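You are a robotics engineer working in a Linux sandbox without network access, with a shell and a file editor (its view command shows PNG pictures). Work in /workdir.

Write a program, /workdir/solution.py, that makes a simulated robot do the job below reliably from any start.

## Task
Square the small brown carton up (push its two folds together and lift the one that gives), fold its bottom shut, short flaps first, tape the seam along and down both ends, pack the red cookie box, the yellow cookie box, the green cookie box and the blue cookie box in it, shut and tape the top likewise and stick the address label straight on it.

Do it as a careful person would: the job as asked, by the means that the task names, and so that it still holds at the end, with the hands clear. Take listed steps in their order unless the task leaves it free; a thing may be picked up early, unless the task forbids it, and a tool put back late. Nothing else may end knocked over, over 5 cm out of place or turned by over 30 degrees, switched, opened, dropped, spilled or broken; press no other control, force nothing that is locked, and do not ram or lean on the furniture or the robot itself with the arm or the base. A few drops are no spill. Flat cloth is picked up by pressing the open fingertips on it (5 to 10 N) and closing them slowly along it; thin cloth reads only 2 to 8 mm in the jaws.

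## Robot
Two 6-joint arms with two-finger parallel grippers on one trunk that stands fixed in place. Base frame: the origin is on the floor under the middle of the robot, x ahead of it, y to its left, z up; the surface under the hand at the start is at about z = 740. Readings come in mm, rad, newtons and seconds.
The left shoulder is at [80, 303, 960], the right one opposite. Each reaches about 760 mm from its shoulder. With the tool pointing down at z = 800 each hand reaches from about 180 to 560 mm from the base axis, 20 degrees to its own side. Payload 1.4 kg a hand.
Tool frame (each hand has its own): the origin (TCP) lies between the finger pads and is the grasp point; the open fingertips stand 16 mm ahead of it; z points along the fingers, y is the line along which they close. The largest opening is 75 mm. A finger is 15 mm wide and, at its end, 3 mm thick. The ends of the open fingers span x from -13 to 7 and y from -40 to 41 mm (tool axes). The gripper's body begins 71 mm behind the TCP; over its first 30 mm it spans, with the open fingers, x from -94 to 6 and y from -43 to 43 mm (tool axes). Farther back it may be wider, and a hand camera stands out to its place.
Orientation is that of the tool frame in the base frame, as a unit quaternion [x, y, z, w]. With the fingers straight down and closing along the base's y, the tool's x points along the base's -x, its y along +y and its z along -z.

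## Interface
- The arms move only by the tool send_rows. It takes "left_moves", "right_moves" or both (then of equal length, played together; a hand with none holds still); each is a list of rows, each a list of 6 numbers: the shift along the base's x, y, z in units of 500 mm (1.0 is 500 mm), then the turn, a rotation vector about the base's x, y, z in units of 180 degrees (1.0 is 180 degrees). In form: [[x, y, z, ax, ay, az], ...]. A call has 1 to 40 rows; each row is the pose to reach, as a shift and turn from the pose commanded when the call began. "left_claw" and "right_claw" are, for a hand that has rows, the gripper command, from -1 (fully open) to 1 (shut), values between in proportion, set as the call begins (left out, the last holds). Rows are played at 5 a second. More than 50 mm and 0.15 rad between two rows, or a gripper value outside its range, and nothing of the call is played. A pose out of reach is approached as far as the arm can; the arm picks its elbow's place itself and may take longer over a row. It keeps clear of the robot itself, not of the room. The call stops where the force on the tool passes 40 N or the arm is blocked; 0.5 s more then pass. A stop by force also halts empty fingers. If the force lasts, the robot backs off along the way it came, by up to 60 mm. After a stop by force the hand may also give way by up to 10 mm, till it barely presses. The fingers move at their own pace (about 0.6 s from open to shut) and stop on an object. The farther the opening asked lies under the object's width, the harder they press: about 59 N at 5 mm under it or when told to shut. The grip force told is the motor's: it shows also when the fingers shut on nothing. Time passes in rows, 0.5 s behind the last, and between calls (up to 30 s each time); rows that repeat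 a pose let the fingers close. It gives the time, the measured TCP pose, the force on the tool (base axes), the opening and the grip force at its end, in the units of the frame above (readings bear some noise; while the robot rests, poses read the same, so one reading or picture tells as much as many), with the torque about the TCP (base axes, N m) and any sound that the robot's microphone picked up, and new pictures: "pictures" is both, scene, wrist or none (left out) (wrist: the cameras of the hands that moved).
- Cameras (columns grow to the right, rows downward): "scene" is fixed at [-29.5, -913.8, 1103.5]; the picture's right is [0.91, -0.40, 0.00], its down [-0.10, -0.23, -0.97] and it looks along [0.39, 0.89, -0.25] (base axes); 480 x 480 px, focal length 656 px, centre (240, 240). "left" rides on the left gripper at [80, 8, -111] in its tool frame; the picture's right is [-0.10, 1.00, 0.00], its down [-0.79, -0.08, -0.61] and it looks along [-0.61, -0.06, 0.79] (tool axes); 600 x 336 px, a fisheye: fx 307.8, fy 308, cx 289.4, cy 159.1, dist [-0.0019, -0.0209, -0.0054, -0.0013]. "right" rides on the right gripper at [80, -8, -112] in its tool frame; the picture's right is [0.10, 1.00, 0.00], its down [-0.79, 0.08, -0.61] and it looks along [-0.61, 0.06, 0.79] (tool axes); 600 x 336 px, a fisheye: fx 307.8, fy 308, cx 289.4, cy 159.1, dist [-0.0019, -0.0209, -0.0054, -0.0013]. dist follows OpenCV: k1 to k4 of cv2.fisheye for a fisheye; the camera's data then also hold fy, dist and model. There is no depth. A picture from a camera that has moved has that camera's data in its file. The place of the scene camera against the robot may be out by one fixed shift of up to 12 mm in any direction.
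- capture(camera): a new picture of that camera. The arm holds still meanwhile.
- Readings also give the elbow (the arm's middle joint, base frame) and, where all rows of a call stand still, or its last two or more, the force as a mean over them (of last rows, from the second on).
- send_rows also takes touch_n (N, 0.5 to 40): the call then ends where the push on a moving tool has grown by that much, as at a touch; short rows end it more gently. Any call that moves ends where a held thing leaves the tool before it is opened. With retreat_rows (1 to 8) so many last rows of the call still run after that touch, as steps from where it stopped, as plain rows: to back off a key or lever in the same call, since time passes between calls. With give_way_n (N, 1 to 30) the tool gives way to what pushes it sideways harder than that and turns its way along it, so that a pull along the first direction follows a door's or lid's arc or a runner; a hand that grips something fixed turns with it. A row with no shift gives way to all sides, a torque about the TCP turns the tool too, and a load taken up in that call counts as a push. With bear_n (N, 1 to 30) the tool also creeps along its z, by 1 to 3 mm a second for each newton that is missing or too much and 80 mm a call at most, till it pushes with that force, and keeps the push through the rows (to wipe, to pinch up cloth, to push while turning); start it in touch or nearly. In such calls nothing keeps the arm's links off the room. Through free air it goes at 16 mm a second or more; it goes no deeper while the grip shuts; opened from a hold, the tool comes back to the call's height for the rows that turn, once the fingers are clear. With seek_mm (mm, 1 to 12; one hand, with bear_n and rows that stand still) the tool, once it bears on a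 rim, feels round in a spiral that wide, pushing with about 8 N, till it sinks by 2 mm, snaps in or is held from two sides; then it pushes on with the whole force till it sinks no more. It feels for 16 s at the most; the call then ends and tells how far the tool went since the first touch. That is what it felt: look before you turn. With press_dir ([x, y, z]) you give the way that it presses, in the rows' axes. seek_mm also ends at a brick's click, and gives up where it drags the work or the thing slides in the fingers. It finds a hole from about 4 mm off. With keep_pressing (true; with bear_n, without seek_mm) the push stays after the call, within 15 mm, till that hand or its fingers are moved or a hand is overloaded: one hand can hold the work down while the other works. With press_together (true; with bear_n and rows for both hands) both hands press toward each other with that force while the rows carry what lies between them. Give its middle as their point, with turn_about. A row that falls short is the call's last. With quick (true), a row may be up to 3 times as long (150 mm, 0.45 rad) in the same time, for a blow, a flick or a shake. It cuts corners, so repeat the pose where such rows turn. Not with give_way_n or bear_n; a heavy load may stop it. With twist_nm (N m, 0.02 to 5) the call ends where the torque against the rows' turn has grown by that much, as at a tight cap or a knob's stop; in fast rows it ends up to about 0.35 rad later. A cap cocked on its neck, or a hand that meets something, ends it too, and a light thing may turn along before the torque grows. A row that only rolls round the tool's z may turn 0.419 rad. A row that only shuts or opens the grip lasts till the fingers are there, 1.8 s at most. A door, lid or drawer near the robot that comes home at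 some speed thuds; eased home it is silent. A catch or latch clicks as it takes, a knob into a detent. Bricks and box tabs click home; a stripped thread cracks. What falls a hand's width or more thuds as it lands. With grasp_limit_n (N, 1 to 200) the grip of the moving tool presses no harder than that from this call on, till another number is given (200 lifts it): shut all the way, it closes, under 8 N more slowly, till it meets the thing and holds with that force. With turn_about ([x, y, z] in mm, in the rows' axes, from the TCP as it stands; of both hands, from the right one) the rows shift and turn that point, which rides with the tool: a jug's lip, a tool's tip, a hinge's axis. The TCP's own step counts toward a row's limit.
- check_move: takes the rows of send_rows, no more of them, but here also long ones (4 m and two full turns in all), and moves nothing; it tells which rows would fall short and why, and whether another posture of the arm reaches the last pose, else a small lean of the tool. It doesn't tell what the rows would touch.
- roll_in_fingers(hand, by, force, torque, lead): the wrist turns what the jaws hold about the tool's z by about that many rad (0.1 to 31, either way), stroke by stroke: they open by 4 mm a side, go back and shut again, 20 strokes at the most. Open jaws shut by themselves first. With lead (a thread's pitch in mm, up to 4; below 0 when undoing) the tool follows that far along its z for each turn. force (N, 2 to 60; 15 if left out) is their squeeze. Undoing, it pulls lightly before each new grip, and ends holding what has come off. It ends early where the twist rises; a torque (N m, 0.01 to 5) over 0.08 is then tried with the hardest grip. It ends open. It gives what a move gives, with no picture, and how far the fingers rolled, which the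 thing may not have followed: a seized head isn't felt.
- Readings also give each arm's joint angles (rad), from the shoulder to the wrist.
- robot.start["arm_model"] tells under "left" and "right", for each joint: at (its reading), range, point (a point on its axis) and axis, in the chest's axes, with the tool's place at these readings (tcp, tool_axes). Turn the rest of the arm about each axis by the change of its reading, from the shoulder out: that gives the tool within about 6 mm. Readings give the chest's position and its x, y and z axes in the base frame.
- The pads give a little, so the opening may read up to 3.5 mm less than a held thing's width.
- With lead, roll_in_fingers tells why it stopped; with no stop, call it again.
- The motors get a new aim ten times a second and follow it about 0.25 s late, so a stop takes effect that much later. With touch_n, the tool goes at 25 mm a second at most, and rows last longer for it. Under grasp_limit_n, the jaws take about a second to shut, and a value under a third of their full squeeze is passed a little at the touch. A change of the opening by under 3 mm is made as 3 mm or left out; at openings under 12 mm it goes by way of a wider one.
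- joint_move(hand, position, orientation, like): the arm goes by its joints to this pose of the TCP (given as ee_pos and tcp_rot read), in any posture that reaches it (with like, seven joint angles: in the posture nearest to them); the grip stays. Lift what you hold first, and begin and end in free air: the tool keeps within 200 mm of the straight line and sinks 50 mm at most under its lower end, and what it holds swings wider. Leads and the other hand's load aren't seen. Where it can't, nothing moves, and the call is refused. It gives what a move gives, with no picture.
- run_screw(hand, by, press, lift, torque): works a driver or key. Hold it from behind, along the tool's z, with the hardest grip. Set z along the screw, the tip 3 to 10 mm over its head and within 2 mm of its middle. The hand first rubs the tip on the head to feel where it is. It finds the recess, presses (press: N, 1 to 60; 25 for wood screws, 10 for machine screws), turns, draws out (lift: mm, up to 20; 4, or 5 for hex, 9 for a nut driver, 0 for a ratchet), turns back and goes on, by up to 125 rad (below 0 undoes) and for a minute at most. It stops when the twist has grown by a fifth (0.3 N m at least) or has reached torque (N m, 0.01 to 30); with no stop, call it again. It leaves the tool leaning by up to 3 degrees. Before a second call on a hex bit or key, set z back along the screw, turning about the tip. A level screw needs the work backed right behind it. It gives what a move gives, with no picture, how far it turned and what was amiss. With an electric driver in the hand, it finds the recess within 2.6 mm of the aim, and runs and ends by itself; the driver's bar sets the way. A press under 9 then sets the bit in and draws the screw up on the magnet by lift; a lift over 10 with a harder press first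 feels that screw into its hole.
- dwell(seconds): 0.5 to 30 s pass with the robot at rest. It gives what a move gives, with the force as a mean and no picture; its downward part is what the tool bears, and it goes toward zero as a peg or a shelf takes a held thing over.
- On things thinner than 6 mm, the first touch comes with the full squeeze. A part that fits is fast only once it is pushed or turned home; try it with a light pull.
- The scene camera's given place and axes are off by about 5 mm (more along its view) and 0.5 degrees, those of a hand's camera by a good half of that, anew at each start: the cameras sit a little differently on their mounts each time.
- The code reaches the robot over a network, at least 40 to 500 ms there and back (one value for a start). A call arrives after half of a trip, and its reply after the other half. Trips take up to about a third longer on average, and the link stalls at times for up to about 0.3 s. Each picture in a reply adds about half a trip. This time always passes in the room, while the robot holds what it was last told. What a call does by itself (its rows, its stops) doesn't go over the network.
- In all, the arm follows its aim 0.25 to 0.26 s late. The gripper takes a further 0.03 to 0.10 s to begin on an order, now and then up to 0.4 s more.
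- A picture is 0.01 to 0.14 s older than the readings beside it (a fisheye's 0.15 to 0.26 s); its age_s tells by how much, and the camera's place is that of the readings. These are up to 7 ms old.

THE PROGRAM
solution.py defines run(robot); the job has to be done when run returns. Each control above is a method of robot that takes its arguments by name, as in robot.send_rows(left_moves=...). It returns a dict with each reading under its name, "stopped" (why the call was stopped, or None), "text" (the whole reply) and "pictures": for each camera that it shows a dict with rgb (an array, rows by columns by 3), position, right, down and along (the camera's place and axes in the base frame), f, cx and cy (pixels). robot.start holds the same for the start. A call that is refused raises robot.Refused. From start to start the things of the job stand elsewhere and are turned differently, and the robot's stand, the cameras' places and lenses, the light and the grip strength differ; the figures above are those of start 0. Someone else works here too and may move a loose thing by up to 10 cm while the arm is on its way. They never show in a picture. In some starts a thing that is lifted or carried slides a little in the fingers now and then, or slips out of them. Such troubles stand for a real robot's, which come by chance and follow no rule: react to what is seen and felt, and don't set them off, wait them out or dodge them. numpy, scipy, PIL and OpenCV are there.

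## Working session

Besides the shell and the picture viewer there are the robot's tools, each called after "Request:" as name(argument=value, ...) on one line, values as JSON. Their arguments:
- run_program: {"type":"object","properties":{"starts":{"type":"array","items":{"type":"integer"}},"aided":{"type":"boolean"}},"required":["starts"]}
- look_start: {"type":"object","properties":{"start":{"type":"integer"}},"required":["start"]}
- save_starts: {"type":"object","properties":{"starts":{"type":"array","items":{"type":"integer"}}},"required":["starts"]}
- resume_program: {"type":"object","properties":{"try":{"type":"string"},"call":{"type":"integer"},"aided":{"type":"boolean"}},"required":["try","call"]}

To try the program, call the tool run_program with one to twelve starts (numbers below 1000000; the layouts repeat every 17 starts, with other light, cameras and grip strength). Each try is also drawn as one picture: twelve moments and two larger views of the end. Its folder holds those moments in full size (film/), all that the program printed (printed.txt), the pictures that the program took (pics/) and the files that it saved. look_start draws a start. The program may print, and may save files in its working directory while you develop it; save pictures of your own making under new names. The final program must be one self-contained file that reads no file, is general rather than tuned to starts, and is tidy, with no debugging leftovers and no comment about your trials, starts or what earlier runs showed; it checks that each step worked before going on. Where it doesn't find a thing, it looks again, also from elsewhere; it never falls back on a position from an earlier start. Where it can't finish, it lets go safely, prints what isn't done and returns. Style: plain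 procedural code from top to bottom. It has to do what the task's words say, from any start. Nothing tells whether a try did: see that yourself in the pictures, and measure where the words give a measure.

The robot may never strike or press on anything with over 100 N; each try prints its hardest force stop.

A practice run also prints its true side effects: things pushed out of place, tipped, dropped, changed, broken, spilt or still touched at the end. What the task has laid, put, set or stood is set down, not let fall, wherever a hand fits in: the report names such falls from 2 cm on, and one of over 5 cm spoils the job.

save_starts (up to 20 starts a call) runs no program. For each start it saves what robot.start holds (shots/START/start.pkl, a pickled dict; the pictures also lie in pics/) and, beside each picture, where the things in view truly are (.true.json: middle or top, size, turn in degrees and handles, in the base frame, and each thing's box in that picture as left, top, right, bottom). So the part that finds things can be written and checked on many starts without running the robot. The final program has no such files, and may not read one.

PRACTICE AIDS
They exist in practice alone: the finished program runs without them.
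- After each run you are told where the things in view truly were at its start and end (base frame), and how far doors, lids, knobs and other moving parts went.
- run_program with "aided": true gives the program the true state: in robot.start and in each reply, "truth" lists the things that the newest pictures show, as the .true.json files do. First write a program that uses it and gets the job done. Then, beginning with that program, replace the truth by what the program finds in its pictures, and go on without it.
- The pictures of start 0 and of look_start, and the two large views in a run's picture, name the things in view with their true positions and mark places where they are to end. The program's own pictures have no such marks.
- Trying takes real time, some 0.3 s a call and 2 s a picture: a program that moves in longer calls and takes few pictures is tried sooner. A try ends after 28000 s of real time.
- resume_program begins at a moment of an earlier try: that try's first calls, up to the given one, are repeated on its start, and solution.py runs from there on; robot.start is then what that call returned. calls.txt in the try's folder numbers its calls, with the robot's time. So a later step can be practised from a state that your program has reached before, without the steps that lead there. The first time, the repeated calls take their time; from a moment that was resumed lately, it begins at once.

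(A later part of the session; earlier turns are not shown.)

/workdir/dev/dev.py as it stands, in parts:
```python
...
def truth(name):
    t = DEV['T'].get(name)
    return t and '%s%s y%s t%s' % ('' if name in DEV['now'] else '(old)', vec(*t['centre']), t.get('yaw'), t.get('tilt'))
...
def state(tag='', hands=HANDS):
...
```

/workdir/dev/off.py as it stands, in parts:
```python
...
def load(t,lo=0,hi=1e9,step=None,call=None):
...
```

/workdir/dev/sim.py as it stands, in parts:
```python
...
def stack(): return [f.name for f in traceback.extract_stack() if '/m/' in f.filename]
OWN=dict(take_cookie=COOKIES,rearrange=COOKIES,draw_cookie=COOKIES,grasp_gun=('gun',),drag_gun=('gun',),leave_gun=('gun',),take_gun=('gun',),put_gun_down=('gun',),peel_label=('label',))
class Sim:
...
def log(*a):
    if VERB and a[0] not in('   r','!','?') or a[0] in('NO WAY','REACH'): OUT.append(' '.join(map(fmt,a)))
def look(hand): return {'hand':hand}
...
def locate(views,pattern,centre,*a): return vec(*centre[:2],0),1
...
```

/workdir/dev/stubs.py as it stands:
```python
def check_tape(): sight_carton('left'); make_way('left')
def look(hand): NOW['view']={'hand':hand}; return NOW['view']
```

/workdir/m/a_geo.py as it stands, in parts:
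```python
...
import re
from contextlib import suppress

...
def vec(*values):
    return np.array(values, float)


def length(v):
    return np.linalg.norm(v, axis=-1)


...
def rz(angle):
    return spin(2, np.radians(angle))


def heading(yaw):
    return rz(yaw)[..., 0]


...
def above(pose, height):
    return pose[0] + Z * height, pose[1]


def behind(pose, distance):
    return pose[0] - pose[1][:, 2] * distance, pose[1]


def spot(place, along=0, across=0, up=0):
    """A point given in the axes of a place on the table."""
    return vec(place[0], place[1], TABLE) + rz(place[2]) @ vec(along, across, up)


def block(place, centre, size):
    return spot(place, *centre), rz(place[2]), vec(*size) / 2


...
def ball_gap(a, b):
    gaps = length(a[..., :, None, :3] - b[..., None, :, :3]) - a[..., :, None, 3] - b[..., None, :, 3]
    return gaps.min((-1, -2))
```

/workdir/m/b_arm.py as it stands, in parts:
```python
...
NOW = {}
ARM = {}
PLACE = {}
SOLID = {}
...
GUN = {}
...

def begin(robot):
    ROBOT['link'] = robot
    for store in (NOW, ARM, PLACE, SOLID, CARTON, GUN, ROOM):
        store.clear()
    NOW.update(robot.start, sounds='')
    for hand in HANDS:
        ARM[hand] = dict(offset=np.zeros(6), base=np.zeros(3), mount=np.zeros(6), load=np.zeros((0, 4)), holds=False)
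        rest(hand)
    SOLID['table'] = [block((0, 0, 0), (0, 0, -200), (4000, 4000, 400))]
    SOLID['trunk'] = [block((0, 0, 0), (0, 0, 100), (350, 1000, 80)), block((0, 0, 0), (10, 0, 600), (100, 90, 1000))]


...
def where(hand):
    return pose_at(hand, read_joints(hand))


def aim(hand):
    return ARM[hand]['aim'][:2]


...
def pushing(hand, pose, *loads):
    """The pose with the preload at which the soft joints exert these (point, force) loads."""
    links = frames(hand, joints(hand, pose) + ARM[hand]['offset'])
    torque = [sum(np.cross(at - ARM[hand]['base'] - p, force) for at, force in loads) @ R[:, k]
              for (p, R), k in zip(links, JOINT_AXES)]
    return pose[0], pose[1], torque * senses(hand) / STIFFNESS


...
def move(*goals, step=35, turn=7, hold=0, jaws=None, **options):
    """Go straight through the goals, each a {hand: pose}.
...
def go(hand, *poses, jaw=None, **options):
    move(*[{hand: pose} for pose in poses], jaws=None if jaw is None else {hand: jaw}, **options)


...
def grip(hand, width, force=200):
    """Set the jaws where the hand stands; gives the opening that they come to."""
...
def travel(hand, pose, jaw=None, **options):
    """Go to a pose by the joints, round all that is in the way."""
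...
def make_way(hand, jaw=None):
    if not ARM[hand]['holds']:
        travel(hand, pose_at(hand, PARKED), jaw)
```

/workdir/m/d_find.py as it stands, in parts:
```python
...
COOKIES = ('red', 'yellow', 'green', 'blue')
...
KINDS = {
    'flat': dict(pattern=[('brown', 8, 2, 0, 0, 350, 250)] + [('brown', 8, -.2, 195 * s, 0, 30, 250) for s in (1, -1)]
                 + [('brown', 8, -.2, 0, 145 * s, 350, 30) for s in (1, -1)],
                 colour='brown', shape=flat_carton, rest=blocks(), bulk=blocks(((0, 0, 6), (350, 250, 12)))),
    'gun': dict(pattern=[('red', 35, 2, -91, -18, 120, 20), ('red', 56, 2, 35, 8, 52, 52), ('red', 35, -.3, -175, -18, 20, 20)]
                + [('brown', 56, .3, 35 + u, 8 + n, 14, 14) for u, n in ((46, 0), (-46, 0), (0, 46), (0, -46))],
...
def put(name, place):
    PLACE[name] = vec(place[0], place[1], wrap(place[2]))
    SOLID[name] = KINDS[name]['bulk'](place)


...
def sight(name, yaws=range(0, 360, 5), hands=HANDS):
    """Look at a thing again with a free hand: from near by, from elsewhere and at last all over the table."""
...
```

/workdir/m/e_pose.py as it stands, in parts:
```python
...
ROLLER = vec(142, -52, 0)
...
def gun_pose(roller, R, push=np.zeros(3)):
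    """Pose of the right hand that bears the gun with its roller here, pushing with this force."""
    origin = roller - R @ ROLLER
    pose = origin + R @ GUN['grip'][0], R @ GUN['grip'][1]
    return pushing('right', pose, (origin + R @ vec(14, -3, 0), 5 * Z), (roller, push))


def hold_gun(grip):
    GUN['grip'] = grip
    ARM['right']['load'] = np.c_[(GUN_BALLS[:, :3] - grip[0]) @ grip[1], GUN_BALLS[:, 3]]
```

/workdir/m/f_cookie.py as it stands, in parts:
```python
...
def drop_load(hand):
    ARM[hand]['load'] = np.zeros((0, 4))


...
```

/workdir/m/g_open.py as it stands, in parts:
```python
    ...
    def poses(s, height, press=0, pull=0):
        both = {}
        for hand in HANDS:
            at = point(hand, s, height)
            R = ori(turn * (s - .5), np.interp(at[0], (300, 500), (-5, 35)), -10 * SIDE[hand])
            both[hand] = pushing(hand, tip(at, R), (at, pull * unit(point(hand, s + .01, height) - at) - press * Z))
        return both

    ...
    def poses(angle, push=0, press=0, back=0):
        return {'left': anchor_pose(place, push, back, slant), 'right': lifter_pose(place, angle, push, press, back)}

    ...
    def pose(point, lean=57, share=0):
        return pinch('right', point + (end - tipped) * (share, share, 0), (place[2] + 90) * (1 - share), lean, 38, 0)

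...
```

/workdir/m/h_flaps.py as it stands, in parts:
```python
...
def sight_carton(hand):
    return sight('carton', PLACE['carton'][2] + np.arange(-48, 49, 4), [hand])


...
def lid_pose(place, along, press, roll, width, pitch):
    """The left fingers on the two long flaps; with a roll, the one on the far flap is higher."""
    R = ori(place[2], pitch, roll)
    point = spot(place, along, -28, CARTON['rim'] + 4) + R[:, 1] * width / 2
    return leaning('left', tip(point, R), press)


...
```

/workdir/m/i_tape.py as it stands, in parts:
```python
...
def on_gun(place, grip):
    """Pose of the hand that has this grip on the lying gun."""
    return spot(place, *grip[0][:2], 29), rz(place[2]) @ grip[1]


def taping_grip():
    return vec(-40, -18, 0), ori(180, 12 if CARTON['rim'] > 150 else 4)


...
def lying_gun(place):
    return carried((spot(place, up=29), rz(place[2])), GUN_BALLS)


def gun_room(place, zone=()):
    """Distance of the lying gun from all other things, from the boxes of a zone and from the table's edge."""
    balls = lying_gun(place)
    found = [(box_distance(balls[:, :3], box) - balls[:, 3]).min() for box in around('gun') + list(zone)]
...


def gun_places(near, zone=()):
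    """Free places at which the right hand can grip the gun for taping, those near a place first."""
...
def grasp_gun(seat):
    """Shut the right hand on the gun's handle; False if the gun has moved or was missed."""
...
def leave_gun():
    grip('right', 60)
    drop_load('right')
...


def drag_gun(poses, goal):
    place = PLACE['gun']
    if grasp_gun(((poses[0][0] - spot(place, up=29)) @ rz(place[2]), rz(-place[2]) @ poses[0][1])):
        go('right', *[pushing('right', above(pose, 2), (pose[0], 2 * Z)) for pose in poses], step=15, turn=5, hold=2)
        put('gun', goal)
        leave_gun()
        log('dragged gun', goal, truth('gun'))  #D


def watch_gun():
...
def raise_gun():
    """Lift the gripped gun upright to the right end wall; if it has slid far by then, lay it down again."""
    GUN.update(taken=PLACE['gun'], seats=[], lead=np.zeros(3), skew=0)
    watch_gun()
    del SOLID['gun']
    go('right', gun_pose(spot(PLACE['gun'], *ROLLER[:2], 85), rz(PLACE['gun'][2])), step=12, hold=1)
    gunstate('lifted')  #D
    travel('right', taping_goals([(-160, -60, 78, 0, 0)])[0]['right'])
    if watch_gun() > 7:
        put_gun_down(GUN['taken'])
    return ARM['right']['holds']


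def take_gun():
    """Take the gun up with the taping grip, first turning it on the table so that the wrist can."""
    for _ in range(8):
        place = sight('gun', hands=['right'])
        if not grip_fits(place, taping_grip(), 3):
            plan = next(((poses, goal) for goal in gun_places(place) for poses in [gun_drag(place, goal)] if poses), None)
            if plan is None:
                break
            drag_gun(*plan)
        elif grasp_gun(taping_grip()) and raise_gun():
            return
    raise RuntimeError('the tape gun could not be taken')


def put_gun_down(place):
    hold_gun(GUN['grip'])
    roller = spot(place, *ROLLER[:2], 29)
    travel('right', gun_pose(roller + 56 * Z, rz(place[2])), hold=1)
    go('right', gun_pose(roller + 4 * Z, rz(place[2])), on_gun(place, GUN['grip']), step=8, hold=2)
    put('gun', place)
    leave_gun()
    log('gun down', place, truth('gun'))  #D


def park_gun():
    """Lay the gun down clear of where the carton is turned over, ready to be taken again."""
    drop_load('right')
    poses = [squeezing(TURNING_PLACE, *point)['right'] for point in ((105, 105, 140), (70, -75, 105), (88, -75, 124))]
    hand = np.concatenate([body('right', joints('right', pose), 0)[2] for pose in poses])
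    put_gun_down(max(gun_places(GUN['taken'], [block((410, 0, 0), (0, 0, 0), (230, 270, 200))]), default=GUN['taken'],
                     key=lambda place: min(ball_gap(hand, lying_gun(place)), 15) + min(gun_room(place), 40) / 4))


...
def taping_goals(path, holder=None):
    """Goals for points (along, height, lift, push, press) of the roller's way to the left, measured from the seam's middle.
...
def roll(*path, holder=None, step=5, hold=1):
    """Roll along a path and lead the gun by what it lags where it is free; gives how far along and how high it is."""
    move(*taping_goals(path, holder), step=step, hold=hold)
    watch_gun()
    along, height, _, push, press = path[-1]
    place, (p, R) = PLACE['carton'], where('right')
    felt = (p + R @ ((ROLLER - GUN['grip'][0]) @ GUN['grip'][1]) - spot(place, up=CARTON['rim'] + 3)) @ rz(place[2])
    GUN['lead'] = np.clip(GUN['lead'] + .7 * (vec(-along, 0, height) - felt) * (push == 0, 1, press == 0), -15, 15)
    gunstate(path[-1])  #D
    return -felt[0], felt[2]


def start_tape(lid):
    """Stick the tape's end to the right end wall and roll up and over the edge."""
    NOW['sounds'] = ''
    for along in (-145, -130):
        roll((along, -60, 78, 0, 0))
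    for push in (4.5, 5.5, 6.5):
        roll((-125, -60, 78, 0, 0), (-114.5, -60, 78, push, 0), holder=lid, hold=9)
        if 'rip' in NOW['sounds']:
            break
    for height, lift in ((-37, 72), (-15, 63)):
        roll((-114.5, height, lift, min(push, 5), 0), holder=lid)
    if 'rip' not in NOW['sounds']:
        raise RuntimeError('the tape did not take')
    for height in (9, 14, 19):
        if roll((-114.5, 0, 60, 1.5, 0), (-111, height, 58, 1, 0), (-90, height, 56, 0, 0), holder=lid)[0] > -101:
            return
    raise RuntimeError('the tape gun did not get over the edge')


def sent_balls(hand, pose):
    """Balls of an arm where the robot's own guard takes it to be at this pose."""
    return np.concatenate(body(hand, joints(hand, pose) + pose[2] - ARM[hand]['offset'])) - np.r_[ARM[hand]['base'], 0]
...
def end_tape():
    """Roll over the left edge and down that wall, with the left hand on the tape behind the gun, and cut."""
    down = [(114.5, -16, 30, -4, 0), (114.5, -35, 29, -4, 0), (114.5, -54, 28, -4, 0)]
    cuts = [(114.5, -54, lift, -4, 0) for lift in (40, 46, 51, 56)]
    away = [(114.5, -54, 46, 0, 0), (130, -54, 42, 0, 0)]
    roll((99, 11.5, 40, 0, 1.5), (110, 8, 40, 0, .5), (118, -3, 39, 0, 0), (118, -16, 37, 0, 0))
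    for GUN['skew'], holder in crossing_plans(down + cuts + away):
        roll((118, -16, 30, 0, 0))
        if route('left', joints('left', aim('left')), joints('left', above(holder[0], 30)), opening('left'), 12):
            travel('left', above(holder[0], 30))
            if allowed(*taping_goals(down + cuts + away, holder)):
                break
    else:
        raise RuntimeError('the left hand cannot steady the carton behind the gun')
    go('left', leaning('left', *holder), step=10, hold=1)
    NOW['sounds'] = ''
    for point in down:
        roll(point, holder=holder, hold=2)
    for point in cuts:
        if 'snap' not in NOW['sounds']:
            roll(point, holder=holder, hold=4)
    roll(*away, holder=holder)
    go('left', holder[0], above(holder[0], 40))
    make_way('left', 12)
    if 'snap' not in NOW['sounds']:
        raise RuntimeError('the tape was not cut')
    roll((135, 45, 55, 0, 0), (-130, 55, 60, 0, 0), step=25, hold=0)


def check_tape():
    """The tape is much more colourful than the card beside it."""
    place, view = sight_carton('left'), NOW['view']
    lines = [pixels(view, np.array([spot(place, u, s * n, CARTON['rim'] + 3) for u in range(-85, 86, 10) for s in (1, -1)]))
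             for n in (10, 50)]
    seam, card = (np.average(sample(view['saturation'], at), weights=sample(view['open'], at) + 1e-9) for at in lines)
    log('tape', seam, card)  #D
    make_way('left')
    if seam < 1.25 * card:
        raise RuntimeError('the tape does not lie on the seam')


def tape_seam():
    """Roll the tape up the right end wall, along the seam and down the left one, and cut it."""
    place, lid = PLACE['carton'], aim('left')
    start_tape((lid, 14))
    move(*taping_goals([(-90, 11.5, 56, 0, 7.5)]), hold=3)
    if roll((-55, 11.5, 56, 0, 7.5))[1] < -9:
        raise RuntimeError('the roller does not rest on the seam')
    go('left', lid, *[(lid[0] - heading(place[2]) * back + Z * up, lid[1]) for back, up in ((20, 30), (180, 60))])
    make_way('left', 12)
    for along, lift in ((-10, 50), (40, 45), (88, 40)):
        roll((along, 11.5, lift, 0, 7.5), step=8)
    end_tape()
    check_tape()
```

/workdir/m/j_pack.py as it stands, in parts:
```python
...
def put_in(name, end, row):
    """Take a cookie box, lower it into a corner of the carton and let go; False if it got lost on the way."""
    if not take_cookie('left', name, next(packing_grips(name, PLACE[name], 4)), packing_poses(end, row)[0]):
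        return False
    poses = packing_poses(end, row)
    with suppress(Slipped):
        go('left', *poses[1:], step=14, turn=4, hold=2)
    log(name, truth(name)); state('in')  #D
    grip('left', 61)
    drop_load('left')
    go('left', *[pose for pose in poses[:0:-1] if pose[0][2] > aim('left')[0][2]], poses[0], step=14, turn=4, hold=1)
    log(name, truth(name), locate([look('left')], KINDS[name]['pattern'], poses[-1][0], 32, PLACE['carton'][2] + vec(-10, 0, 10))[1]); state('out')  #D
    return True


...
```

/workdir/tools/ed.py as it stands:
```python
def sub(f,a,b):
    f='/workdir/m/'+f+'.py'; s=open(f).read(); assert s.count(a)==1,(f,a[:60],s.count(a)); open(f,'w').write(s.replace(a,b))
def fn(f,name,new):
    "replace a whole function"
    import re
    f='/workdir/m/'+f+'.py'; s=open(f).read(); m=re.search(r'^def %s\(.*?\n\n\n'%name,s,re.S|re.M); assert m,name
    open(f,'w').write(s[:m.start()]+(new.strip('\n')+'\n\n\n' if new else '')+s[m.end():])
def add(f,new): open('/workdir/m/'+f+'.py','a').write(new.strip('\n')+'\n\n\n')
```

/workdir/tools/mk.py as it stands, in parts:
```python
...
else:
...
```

```bash
cd /workdir; cat m/g_open.py m/k_label.py; grep -h -B1 ' out ' runs/{125_start10,120_start9,120_start13}/log.txt | grep -v ' out \|^--' | cut -c1-70 | tr '\n' ';'
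```

```text
# ---------------------------------------------------------------- squaring the carton up

def work_x():
    """How far ahead the carton is worked on: as far as the leaflet leaves room."""
    edge = np.array([vec(125, y, TABLE) for y in range(-180, 260, 40)])
    return max([x for x in range(380, 421, 5) if box_distance(edge + X * x, SOLID['leaflet'][0]).min() > 22] + [375])


def anchor_pose(place, push=0, back=0, slant=35, height=1):
    """The left fingers on or just over the table, against the fold that stays down."""
    point = spot(place, -179 - back, 0, height)
    force = push * (heading(place[2]) - .2 * Z * (height < 2))
    return pushing('left', tip(point, ori(place[2] + 90, 8, -slant)), (point, force))


def lifter_pose(place, angle, push=0, press=0, back=0):
    """The right fingers round the fold that gives, with the short wall raised by this angle."""
    sin, cos = np.sin(np.radians(angle)), np.cos(np.radians(angle))
    point = spot(place, 25 + 150 * cos + max(-2, (3 - 11 * cos) / max(sin, .3)) + back, 0, max(150 * sin - 5, 1))
    R = ori(place[2] + 90, np.interp(angle, (10, 50), (8, 12)), 30)
    return pushing('right', tip(point + 14 * R[:, 1], R), (point, -heading(place[2]) * push - Z * press))


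def slide_flat(goal):
    """One stroke toward the goal, with the fingertips of both hands pressed on the flat carton."""
    start = PLACE['flat']
    turn = np.clip(wrap(goal[2] - start[2]), -50, 50)

    def point(hand, s, height):
        return spot((*(start + (goal - start) * s)[:2], turn * (s - .5)), np.interp(start[0], (260, 400), (55, -15)),
                    95 * SIDE[hand], height)

    def poses(s, height, press=0, pull=0):
        both = {}
        for hand in HANDS:
            at = point(hand, s, height)
            R = ori(turn * (s - .5), np.interp(at[0], (300, 500), (-5, 35)), -10 * SIDE[hand])
            both[hand] = pushing(hand, tip(at, R), (at, pull * unit(point(hand, s + .01, height) - at) - press * Z))
        return both

    for hand in HANDS:
        travel(hand, poses(0, 45)[hand], jaw=0)
    move(poses(0, 12, 6), step=12, hold=1)
    move(*[poses(s, 12, 6, 3) for s in np.linspace(0, 1, 6)], step=12, turn=4, hold=2)
    state('slid')  #D
    move(poses(1, 12, 4), poses(1, 70))
    put('flat', (*goal[:2], start[2] + turn))


def opening_place():
    """A place for the flat carton at which the right hand is clear of the tape gun."""
    places = [vec(work_x(), y, -90) for y in range(0, 121, 10)]
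    ignore = COOKIES + ('flat', 'table', 'arm')
    return next((place for place in places if fits('right', [lifter_pose(place, 0, back=25)], 28, ignore, 6)), places[-1])


def lay_flat_straight():
    """Clear the cookie boxes away and slide the flat carton to where both hands get at its folds."""
    goal = opening_place()
    make_room([block((410, 0, 0), (0, 0, 0), (280, 520, 100)), block(goal, (0, 0, 0), (360, 260, 100)),
               block(goal, (-220, 15, 0), (100, 130, 100))])
    for _ in range(8):
        place = sight('flat', PLACE['flat'][2] + np.arange(-60, 61, 4))
        if length((place - goal)[:2] * (1.5, 1)) < 18 and abs(wrap(place[2] - goal[2])) < 6:
            return
        slide_flat(goal)
    raise RuntimeError('the flat carton could not be laid straight')


def lying_carton(x):
    """Boxes of the open tube; x is the place of the flat carton and the angle of its short walls."""
    lean = heading(x[2]) * np.cos(np.radians(x[3])) + Z * np.sin(np.radians(x[3]))
    ends = [(spot(x, u, 0, 3) + 75 * lean, rz(x[2]) @ ry(-x[3]), vec(75, 122, 1.5)) for u in (-176.5, 26.5)]
    return ends + [(spot(x, -75, 0, z) + up * lean, rz(x[2]), vec(100, 125, 1.5)) for z, up in ((1.5, 0), (4.5, 150))]


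def crack_open(slant, most):
    """Push the folds together and lift the one that gives; where the carton stays shut, lay it down again."""
    place = PLACE['flat']

    def poses(angle, push=0, press=0, back=0):
        return {'left': anchor_pose(place, push, back, slant), 'right': lifter_pose(place, angle, push, press, back)}

    for hand, width in zip(HANDS, (0, 28)):
        travel(hand, above(poses(0, back=15)[hand], 35), jaw=width)
    move(poses(0, back=15), poses(0, 3, 1), poses(0, 9, 2), step=6, hold=1)
    for angle, push, press in ((7, 9, 0), (7, 17, 0), (7, most, 0), (14, 15, 1), (22, 9, 1.5), (35, 7, 2), (48, 5, 2.5)):
        move(poses(angle, push, press), step=6, hold=1)
        state((angle, push))  #D
    lag = [where(hand)[0] - aim(hand)[0] for hand in HANDS]
    if (lag[1] - lag[0]) @ heading(place[2]) < 6:
        return True
    move(poses(25, 5), poses(0, 2), poses(0, back=15), step=10)
    move({hand: above(aim(hand), 60) for hand in HANDS})
    return False


def bend_past_square():
    """Swing the opened carton on beyond square and let it spring back; True if it stays a tube."""
    start, end = PLACE['flat'], vec(work_x(), -20, -90)
    for share, height, angle, push, press in ((0, 3, 65, 4, 3), (.1, 6, 80, 3, 3), (1, 7, 85, 2.5, 3), (1, 7, 96, 2.5, 8)):
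        place = start + (end - start) * share
        move({'left': anchor_pose(place, push + share, height=height), 'right': lifter_pose(place, angle, push, press)}, step=10, hold=1)
        state(angle)  #D
    go('left', above(anchor_pose(place, back=50), 70), above(anchor_pose(place, back=90), 170))
    go('right', *[lifter_pose(place, angle, 1, press) for angle, press in ((108, 7), (120, 6), (130, 6), (139, 6))], step=10, hold=14)
    state(139)  #D
    go('right', *[lifter_pose(place, angle) for angle in (135, 120, 105, 92)], above(lifter_pose(place, 88, back=40), 30), step=10)
    state('off')  #D
    SOLID['flat'] = lying_carton((*place, 85))
    views = look_from('right', spot(place, -60, -60, 80), vec(-190, -150, 230))
    x, share = max((fit(views, 'brown', lying_carton, (*spot(place, -slid)[:2], place[2], angle), vec(10, 10, 5, 10), lambda x: around('flat'))
                    for slid in (0, 20, 40) for angle in (84, 72)), key=lambda found: found[1])
    log('tube', x, share, miss('flat', x))  #D
    if share < SURE or x[3] < 65:
        return False
    PLACE['flat'], SOLID['flat'], CARTON['angle'] = x[:3], lying_carton(x), x[3]
    return True


def square_up():
    for slant, most in ((35, 24), (42, 26), (35, 27), (48, 27), (38, 28), (42, 28)):
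        lay_flat_straight()
        if crack_open(slant, most) and bend_past_square():
            return
    raise RuntimeError('the flat carton did not open')


def stand_on_its_top():
    """Take the tube by its upper bottom flap, swing it upright in the air and set it down bottom up."""
    place, angle = PLACE['flat'], np.radians(CARTON['angle'])
    start = spot(place, 150 * np.cos(angle) - 45, -98, 5 + 150 * np.sin(angle))
    tipped = start + heading(place[2] + 90) * 70 + Z * 85
    CARTON.update(rim=175, folds=[0, 0, 0, 0])
    goal = vec(388, -15, -90)
    end = hinge_of(goal, FAR, -30)

    def pose(point, lean=57, share=0):
        return pinch('right', point + (end - tipped) * (share, share, 0), (place[2] + 90) * (1 - share), lean, 38, 0)

    travel('right', behind(pose(start + 4 * Z), 58), jaw=70)
    go('right', pose(start + 4 * Z), step=15, hold=1)
    go('right', pose(start + 20 * Z + 8 * X), pose(tipped), jaw=13, step=15)
    if not .4 < grip('right', 0) < 10:
        raise RuntimeError('the fingers missed the flap')
    state('pinched')  #D
    del SOLID['flat']
    go('right', *[pose(tipped + Z * up, lean, share) for up, lean, share in ((30, 57, 0), (55, 38, .3), (50, 20, .7), (18, 4, 1))],
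       step=20, turn=5, hold=1)
    state('turned')  #D
    go('right', pinch('right', end, 0, 0, 38, 44), step=8, hold=1)
    state('down')  #D
    shift('right', Z * (where('right')[0] - aim('right')[0] - 6))
    set_carton(goal)


# ---------------------------------------------------------------- the label

def label_pose(hand, point, yaw, slope, seat=(0, 0, 0)):
    """Pose that pinches the label's free end at this point; the label runs on toward the yaw and slopes down.

    seat is how the label is shifted and turned in the fingers.
    """
    R = rz(yaw) @ ry(slope)
    return tip(point - R @ vec(*seat[:2], 0), R @ rz(-seat[2]) @ axes(X, -SIDE[hand] * Y))


def peel_label():
    """Pinch the label's free end and peel it off the feeder; gives the hand that did."""
    def pose(hand):
        return label_pose(hand, spot(PLACE['label'], -42, 0, 75), PLACE['label'][2], 40)

    for _ in range(4):
        place = sight('label', PLACE['label'][2] + np.arange(-60, 61, 4))
        hand = max(HANDS, key=lambda hand: slack(hand, pose(hand)))
        make_way(OTHER[hand])
        travel(hand, above(behind(pose(hand), 40), 30), jaw=44, hold=1)
        if confirm('label', [look(hand)], place):
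            go(hand, behind(pose(hand), 30), pose(hand), step=15, hold=2)
            grip(hand, 0)
            go(hand, above(pose(hand), 75), step=8)
            go(hand, above(pose(hand), 130))
            ARM[hand]['load'] = np.array([(x, -12 * SIDE[hand], z, 25) for x in (-20, 20) for z in (55, 95)])
            log('peeled', truth('label'))  #D
            return hand
    raise RuntimeError('the label could not be taken')


def lay_label(hand):
    """Touch the label's hanging end down on the carton, lower the rest and draw the fingers out; False if it is not held."""
    def pose(rise, slope, up=0, back=0):
        place, arm = PLACE['carton'], 97 * heading(rise)
        point = spot(place, SIDE[hand] * (59 - arm[0] - back), -31, CARTON['rim'] + 3 + arm[1] + up)
        return label_pose(hand, point, place[2] + 90 - 90 * SIDE[hand], slope, seat)

    def hanging(x):
        p, R = behind(where(hand), -16)
        R = R @ axes(X, -SIDE[hand] * Y).T @ rz(x[2]) @ ry(x[3])
        return [(p + R @ vec(42 + x[0], x[1], 0), R, vec(57, 38, .1))]

    seat = vec(0, 0, 0, 11)
    sight_carton(OTHER[hand])
    make_way(OTHER[hand])
    travel(hand, pose(51, 40, 30, -50), hold=1)
    drop_load(hand)
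    SOLID['hanging'] = hanging(seat)
    views = look_from(OTHER[hand], hanging(seat)[0][0], vec(0, -110 * SIDE[hand], 220), 40)
    del SOLID['hanging']
    make_way(OTHER[hand])
    if views:
        seat, share = fit(views, 'grey', hanging, seat, vec(4, 4, 5, 2), lambda x: [])
        log('hangs', seat, share, truth('label'), tcarton())  #D
        if share < .25:
            return False
    go(hand, pose(51, 40, 20), *[pose(*point) for point in ((51, 40), (40, 38), (25, 35), (12, 32), (4, 30))], step=6, hold=2)
    go(hand, pose(4, 30, 7, -4), jaw=16, hold=2)
    go(hand, pose(4, 30, 7, 36), step=4)
    go(hand, pose(4, 30, 60, 50))
    log('laid', truth('label'), tcarton())  #D
    return True


def press_label(hand):
    """Press the label down spot by spot."""
    place = PLACE['carton']
    poses = []
    for along in range(-48, 49, 24):
        pose = tip(spot(place, along * -SIDE[hand], -31, CARTON['rim'] + 4), ori(place[2] + 90 - 90 * SIDE[hand], 20))
        poses += [above(pose, 20), pose] + [leaning(hand, pose, 6)] * 3 + [above(pose, 20)] * 2
    travel(hand, poses[0], jaw=44)
    go(hand, *poses, step=12)
    place = sight_carton(hand)
    label, share = fit([NOW['view']], 'grey', blocks(((0, -31, CARTON['rim'] + 3), (114, 76, .2))), place, vec(10, 10, 6), blocks())
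    log('pressed', label - place, share, truth('label'), tcarton())  #D
    make_way(hand)
    if share < .25 or abs(label[2] - place[2]) > 10:
        raise RuntimeError('the label does not lie straight on the carton')


def stick_label():
    for _ in range(3):
        with suppress(Slipped):
            hand = peel_label()
            if lay_label(hand):
                return press_label(hand)
        for hand in HANDS:
            grip(hand, 75)
            drop_load(hand)
    raise RuntimeError('the label did not come along')


#295 red [375. 135. 766.] y55.0 t0 0.45;#305 yellow [431. 97. 766.] y-123.0 t0 0.37;#315 green [316. 52. 766.] y55.0 t0 0.43;#335 blue [370. 16. 765.] y-125.0 t0 0.46;#270 red [382. 142. 766.] y54.0 t0 0.49;#284 blue [433. 101. 766.] y53.0 t0 0.41;#304 yellow [321. 59. 766.] y54.0 t1 0.38;#324 green [372. 21. 766.] y54.0 t1 0.56;#281 red [381. 140. 766.] y-127.0 t1 0.42;#301 yellow [436. 100. 766.] y-125.0 t1 0.42;#311 green [319. 54. 768.] y53.0 t1 0.39;#321 blue [373. 16. 768.] y53.0 t1 0.67;
```

```bash
cd /workdir; cat > /tmp/e.py <<'E'
exec(open('tools/ed.py').read())
sub('i_tape',"GUN['lead'] + .7 * (vec","GUN['lead'] + .55 * (vec")
fn('i_tape','start_tape','''def start_tape(lid):
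    """Stick the tape's end to the right end wall and roll it up and on to the seam; False if it did not take or tore."""
    for along in (-145, -130, -119):
        roll((along, -60, 78, 0, 0))
    heard()
    for push in (1.5, 3, 4.5, 5.5, 6.5):
        roll((-114.5, -60, 78, push, 0), holder=lid, hold=int(push) + 1)
        if push > 4 and 'rip' in heard():
            break
    for height, lift in ((-38, 72), (-15, 63)):
        roll((-114.5, height, lift, min(push, 5), 0), holder=lid, step=4)
    if not unrolled():
        return False
    if not any(roll((-114.5, 0, 60, 1.5, 0), (-111, height, 58, 1, 0), (-90, height, 56, 0, 0), holder=lid)[0] > -101
               for height in (9, 14, 19)):
        raise RuntimeError('the tape gun did not get over the edge')
    move(*taping_goals([(-90, 11.5, 56, 0, press) for press in (2, 4, 6, 7.5)]), hold=2)
    if roll((-52, 11.5, 56, 0, 7.5))[1] < -9:
        raise RuntimeError('the roller does not rest on the seam')
    return unrolled()
''')
sub('i_tape','def start_tape(lid):','''def unrolled():
    """Whether tape has been heard to unroll, and not to tear."""
    sounds = heard()
    return 'rip' in sounds and 'snap' not in sounds


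def start_tape(lid):''')
sub('b_arm','def begin(robot):','''def heard():
    """The sounds since they were last asked for."""
    sounds, NOW['sounds'] = NOW['sounds'], ''
    return sounds


def begin(robot):''')
sub('i_tape','''behind the gun, and cut."""''','''behind the gun, and cut.

    Gives False if the tape tore on the way.
    """''')
sub('i_tape','''    NOW['sounds'] = ''
    for point in down:
        roll(point, holder=holder, hold=2)
    for point in cuts:
        if 'snap' not in NOW['sounds']:
            roll(point, holder=holder, hold=4)
''','''    for point in down:
        roll(point, holder=holder, hold=2)
    whole = unrolled()
    for point in cuts:
        if 'snap' not in NOW['sounds']:
            roll(point, holder=holder, hold=3)
''')
sub('i_tape','''(114.5, -35, 29, -4, 0), (114.5, -54, 28, -4, 0)]''','''(114.5, -35, 29, -4, 0)]''')
sub('i_tape','for lift in (40, 46, 51, 56)','for lift in (28, 40, 46, 51, 56)')
sub('i_tape','''    if 'snap' not in NOW['sounds']:
        raise RuntimeError('the tape was not cut')
    roll((135, 45, 55, 0, 0), (-130, 55, 60, 0, 0), step=25, hold=0)
''','''    if 'snap' not in heard():
        raise RuntimeError('the tape was not cut')
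    GUN['skew'] = 0
    roll((135, 45, 55, 0, 0), (-130, 55, 60, 0, 0), step=25, hold=0)
    return whole
''')
sub('i_tape','def check_tape():','def tape_shows():')
sub('i_tape','''    if seam < 1.25 * card:
        raise RuntimeError('the tape does not lie on the seam')
''','''    return seam > 1.25 * card
''')
fn('i_tape','tape_seam','''def roll_tape(lid):
    """Roll one strip up the right end wall, along the seam and down the left one; False if it is not whole."""
    if not start_tape((lid, 14)):
        roll((-135, 55, 62, 0, 0), step=20)
        return False
    go('left', lid, *[(lid[0] - heading(PLACE['carton'][2]) * back + Z * up, lid[1]) for back, up in ((20, 30), (180, 60))])
    make_way('left', 12)
    for along, lift in ((-10, 50), (40, 45), (88, 40)):
        roll((along, 11.5, lift, 0, 7.5), step=8)
    return end_tape() & tape_shows()


def tape_seam():
    """Tape the flaps that the left hand keeps down, if need be anew."""
    for _ in range(4):
        lid = lid_pose(PLACE['carton'], -66, 14, 0, 56, 39)
        if length(aim('left')[0] - lid[0]) > 40:
            travel('left', above(lid[:2], 35), jaw=56)
            go('left', lid, step=10, hold=1)
        if not ARM['right']['holds']:
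            take_gun()
        with gun_may_slip():
            if roll_tape(aim('left')):
                return
    raise RuntimeError('the tape does not lie along the seam')
''')
sub('i_tape','def drag_gun(poses, goal):','''@contextmanager
def gun_may_slip():
    """Open the hand and note where to look if the gun slips from it."""
    try:
        yield
    except Slipped:
        log('gun lost', truth('gun'))  #D
        PLACE['gun'] = vec(*where('right')[0][:2], 0)
        SOLID.pop('gun', None)
        grip('right', 60)
        drop_load('right')
        go('right', behind(aim('right'), 45))


def drag_gun(poses, goal):''')
fn('i_tape','drag_gun','''def drag_gun(poses, goal):
    place = PLACE['gun']
    with gun_may_slip():
        if grasp_gun(((poses[0][0] - spot(place, up=29)) @ rz(place[2]), rz(-place[2]) @ poses[0][1])):
            go('right', *[pushing('right', above(pose, 2), (pose[0], 2 * Z)) for pose in poses], step=15, turn=5, hold=2)
            put('gun', goal)
            leave_gun()
            log('dragged gun', goal, truth('gun'))  #D
''')
sub('i_tape','''        elif grasp_gun(taping_grip()) and raise_gun():
            return
''','''        elif grasp_gun(taping_grip()):
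            with gun_may_slip():
                raise_gun()
        if ARM['right']['holds']:
            return
''')
sub('i_tape','''        put_gun_down(GUN['taken'])
    return ARM['right']['holds']
''','''        put_gun_down(GUN['taken'])
''')
fn('i_tape','put_gun_down','''def put_gun_down(place):
    hold_gun(GUN['grip'])
    roller = spot(place, *ROLLER[:2], 29)
    with gun_may_slip():
        travel('right', gun_pose(roller + 56 * Z, rz(place[2])), hold=1)
        go('right', gun_pose(roller + 4 * Z, rz(place[2])), on_gun(place, GUN['grip']), step=8, hold=2)
        put('gun', place)
        leave_gun()
    log('gun down', place, truth('gun'))  #D
''')
sub('a_geo','from contextlib import suppress','from contextlib import contextmanager, suppress')
sub('j_pack','''    log(name, truth(name), locate([look('left')], KINDS[name]['pattern'], poses[-1][0], 32, PLACE['carton'][2] + vec(-10, 0, 10))[1]); state('out')  #D
    return True
''','''    PLACE[name], score = locate([look('left')], [(name, 44, 1, 0, 0, 10, 24)], spot(PLACE['carton']), 72, range(0, 180, 20))
    log(name, truth(name), score); state('out')  #D
    if score < .5:
        sight(name)
    return name not in SOLID
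''')
E
python3 /tmp/e.py; cat > /tmp/a.py <<'E'
exec(open('/workdir/dev/off.py').read())
for t,ns in (('125_start10',(295,305,315,335)),('120_start9',(270,284,304,324)),('120_start13',(281,301,311,321))):
  for n in ns:
    V=load(t,n,n,call=n)
    print(t,n,[round(float(locate(V,[(name, 44, 1, 0, 0, 10, 24)], spot(PLACE['carton']), 72, range(0, 180, 20))[1]),2) for name in COOKIES])
E
tools/o; cat dev/stubs.py | cut -c1-220; cat dev/sim.py | cut -c1-200
```

```text
125_start10 295 [0.87, 0.0, 0.0, 0.0]
125_start10 305 [0.91, 0.92, 0.0, 0.0]
125_start10 315 [0.79, 0.99, 0.93, 0.0]
125_start10 335 [0.85, 0.99, 0.93, 0.83]
120_start9 270 [0.92, 0.0, 0.0, 0.0]
120_start9 284 [0.89, 0.0, 0.0, 0.77]
120_start9 304 [0.9, 0.94, 0.0, 0.98]
120_start9 324 [0.9, 0.95, 0.98, 0.95]
120_start13 281 [0.86, 0.0, 0.0, 0.0]
120_start13 301 [0.89, 0.86, 0.0, 0.0]
120_start13 311 [0.88, 0.99, 0.92, 0.0]
120_start13 321 [0.93, 0.98, 0.93, 0.98]
def check_tape(): sight_carton('left'); make_way('left')
def look(hand): NOW['view']={'hand':hand}; return NOW['view']
# kinematic dry run: python3 dev/sim.py LAYOUTS SEEDS [first step] ; reports planning failures and brushes with foreign things
import os; os.environ['OMP_NUM_THREADS']=os.environ['OPENBLAS_NUM_THREADS']='1'
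exec(open('/workdir/dev/off.py').read())
sys.path.insert(0,'/workdir/tools'); from lay import layout
K={0:((336,10,260),(644,86,0),(442,-260,20)),1:((410,12,269),(756,-2,5),0),3:((329,1,274),(672,10,5),(358,-278,15)),4:((440,-45,259),(812,-130,5),0),5:((408,51,296),(752,158,5),0),
6:((435,70,273),(696,162,10),0),7:((276,22,265),(672,-30,5),0),8:((391,99,96),(800,-38,5),0),9:((276,77,291),(704,126,0),0),10:((264,9,274),(628,-14,10),0),13:((299,-49,267),(636,-74,0),0),
16:((455,9,265),(840,-70,0),(485,-319,7)),11:(0,(750,0,0),0),12:((440,30,270),(790,0,5),0),14:(0,(680,0,5),(380,-250,10)),15:((420,0,178),(780,0,5),0),2:((230,250,315),(567,513,45),0)}
if os.path.exists('/workdir/dev/K.py'): exec(open('/workdir/dev/K.py').read())
OUT=[]; dice=None
def world(s,seed):
    global dice
    dice=np.random.default_rng(s*1000+seed); setup(); T=layout(s); f,l,g=K[s]
    def t(k,d=0): return (*T[k]['centre'][:2],T[k]['yaw']+d)
    P=dict(flat=f or (*spot(t('small brown carton'),75)[:2],t('small brown carton')[2]),leaflet=l,gun=g or t('red tape gun'),label=t('address label',90),**{c:t(c+' cookie box') for c in COOKIES})
    base=dice.normal(0,15,2)*(seed>0)
    for k,p in P.items(): put(k,vec(*p)+(*base,0))
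    for k in P if seed else ():
        p=PLACE[k]
        def gap():
            pts=mark_points(SOLID[k],edge_marks(SOLID[k]))[0]; return min(box_distance(pts,b).min() for b in around(k) if b is not SOLID['trunk'][0])
        g0=gap()
        for _ in range(30):
            put(k,p+dice.normal(0,1,3)*((25,25,60) if k in COOKIES else (10,30,2) if k=='leaflet' else (15,15,5)))
            if gap()>=min(12,g0) and g0>0: break
        else: put(k,p)
    SOLID['wall']=[block((0,0,0),(0,800*s,500),(3000,400,1000)) for s in (1,-1)]
    mark_table()
    for h in HANDS: ARM[h].update(aim=home(h)+(0,),sent=home(h)+(0,))
def stack(): return [f.name for f in traceback.extract_stack() if '/m/' in f.filename]
OWN=dict(take_cookie=COOKIES,rearrange=COOKIES,draw_cookie=COOKIES,grasp_gun=('gun',),drag_gun=('gun',),leave_gun=('gun',),take_gun=('gun',),put_gun_down=('gun',),peel_label=('label',))
class Sim:
    def check_move(self,**a): DEV['track']={}; return dict(stopped=None,text='')
    def send_rows(self,**a):
        st=stack(); r={k:v for k,v in NOW.items() if k.startswith(('left_','right_','t'))}; r.update(stopped=None,text='',heard='rip snap'); r.pop('truth',0)
        for h in HANDS:
            if h+'_moves' in a:
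                p,R,_=ARM[h]['sent']; row=np.array(a[h+'_moves'][-1]); p=p+row[:3]*500; R=rotation(row[3:]*np.pi)@R
                r[h+'_ee_pos']=p; r[h+'_tcp_rot']=Rotation.from_matrix(R).as_quat()
                if h in DEV['track']: r[h+'_joint angles']=np.insert(joints(h,DEV['track'][h][-1]),2,0)
            if h+'_claw' in a: r[h+'_opening']=max((1-a[h+'_claw'])*37.5,54 if 'take_cookie' in st else 22 if 'grasp_gun' in st else 2)
        for h,L in DEV['track'].items():
            q=np.array([joints(h,p) for p in L]); w=r[h+'_opening']; names=list(SOLID)+['arm']; free='travel' in st
            own=() if free else ('flat','carton','table')+sum((OWN.get(f,()) for f in st),())
            g={k:round(float(clearance(h,q,w,[x for x in names if x!=k]).min())) for k in SOLID if k not in own}
            g={k:v for k,v in g.items() if v<THR}; m=np.degrees(np.minimum(q-LOW,HIGH-q).min(0))
            if len(g)>4: g={'self':min(g.values())}
            if m.min()<0: g['J%d'%(m.argmin()+1)]=round(m.min())
            if g: OUT.append('%s%s %s %s'%([f for f in st if f not in('go','move','ask','travel','shift','grip')][-1],'*'*free,h[0],','.join('%s=%d'%x for x in g.items())))
        DEV['track']={}
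        return r
THR=int(os.environ.get('THR',2)); VERB=os.environ.get('V')
def watch(h,pose): DEV['track'].setdefault(h,[]).append(pose)
def log(*a):
    if VERB and a[0] not in('   r','!','?') or a[0] in('NO WAY','REACH'): OUT.append(' '.join(map(fmt,a)))
def look(hand): return {'hand':hand}
def confirm(name,views,place,*a): put(name,place[:3]+dice.normal(0,1,3)*(2,2,.7)); return True
def find(name,views,*a): return confirm(name,views,PLACE[name])
def fit(views,colour,shape,start,*a): return vec(*start),1
def locate(views,pattern,centre,*a): return vec(*centre[:2],0),1
def share_of(*a,**k): return 1
_fold=fold_shut
def fold_shut():
    _fold(); set_carton(PLACE['carton']+dice.normal(0,1,3)*(2,2,1))
STEPS=[(n,fold_shut if f is _fold else f) for n,f in STEPS]
if os.path.exists('/workdir/dev/stubs.py'): exec(open('/workdir/dev/stubs.py').read())
def one(a):
    OUT.clear(); world(*a); ROBOT['link']=Sim(); DEV.update(dry=True,track={},n=0); t=time.time()
    for h in HANDS: NOW[h+'_joint angles']=np.insert(joints(h,aim(h)),2,0)
    try:
        for k,(_,f) in list(enumerate(STEPS))[1:int(os.environ.get('STOP',99))]: f()
        res='ok'
    except RuntimeError as e: res='FAIL %d %s %s'%(k,e,[f.name for f in traceback.extract_tb(e.__traceback__)][2:4])
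    return '%d.%d %s n%d %.0fs | %s'%(*a,res,DEV['n'],time.time()-t,('\n   ' if VERB else '; ').join(dict.fromkeys(OUT)))
if __name__=='__main__':
    import multiprocessing as mp
    with mp.Pool(2) as p:
        for r in p.imap(one,[(s,k) for s in eval(sys.argv[1]) for k in eval(sys.argv[2])]): print(r if VERB else r[:330],flush=True)
```

```bash
cd /workdir; cat > /tmp/e.py <<'E'
exec(open('tools/ed.py').read())
sub('i_tape','''"""Open the hand and note where to look if the gun slips from it."""''','''"""Open the hand and look for the gun if it slips out."""''')
sub('i_tape','''        go('right', behind(aim('right'), 45))
''','''        sight('gun', hands=['right'])
''')
sub('i_tape','''    put_gun_down(max(gun_places(GUN['taken'], [block((410, 0, 0), (0, 0, 0), (230, 270, 200))]), default=GUN['taken'],
                     key=lambda place: min(ball_gap(hand, lying_gun(place)), 15) + min(gun_room(place), 40) / 4))
''','''    goal = max(gun_places(GUN['taken'], [block((410, 0, 0), (0, 0, 0), (230, 270, 200))]), default=GUN['taken'],
               key=lambda place: min(ball_gap(hand, lying_gun(place)), 15) + min(gun_room(place), 40) / 4)
    put_gun_down(goal)
    if length((PLACE['gun'] - goal)[:2]) > 30:
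        take_gun()
        put_gun_down(goal)
''')
E
python3 /tmp/e.py; cat > dev/stubs.py <<'E'
def tape_shows(): sight_carton('left'); make_way('left'); return True
def look(hand): NOW['view']={'hand':hand}; return NOW['view']
def watch_gun(): hold_gun(taping_grip()); return 0
def unrolled(): return True
E
python3 dev/sim.py "[1,3,4,5,6,11]" "[0]"
```

```text
1.0 ok n349 19s | 
3.0 ok n358 18s | grasp_gun r label=1
4.0 ok n357 19s | 
5.0 ok n357 18s | 
6.0 ok n358 19s | 
11.0 ok n358 18s | 
```

```bash
cd /workdir; python3 tools/mk.py
```

```text
(no output)
```

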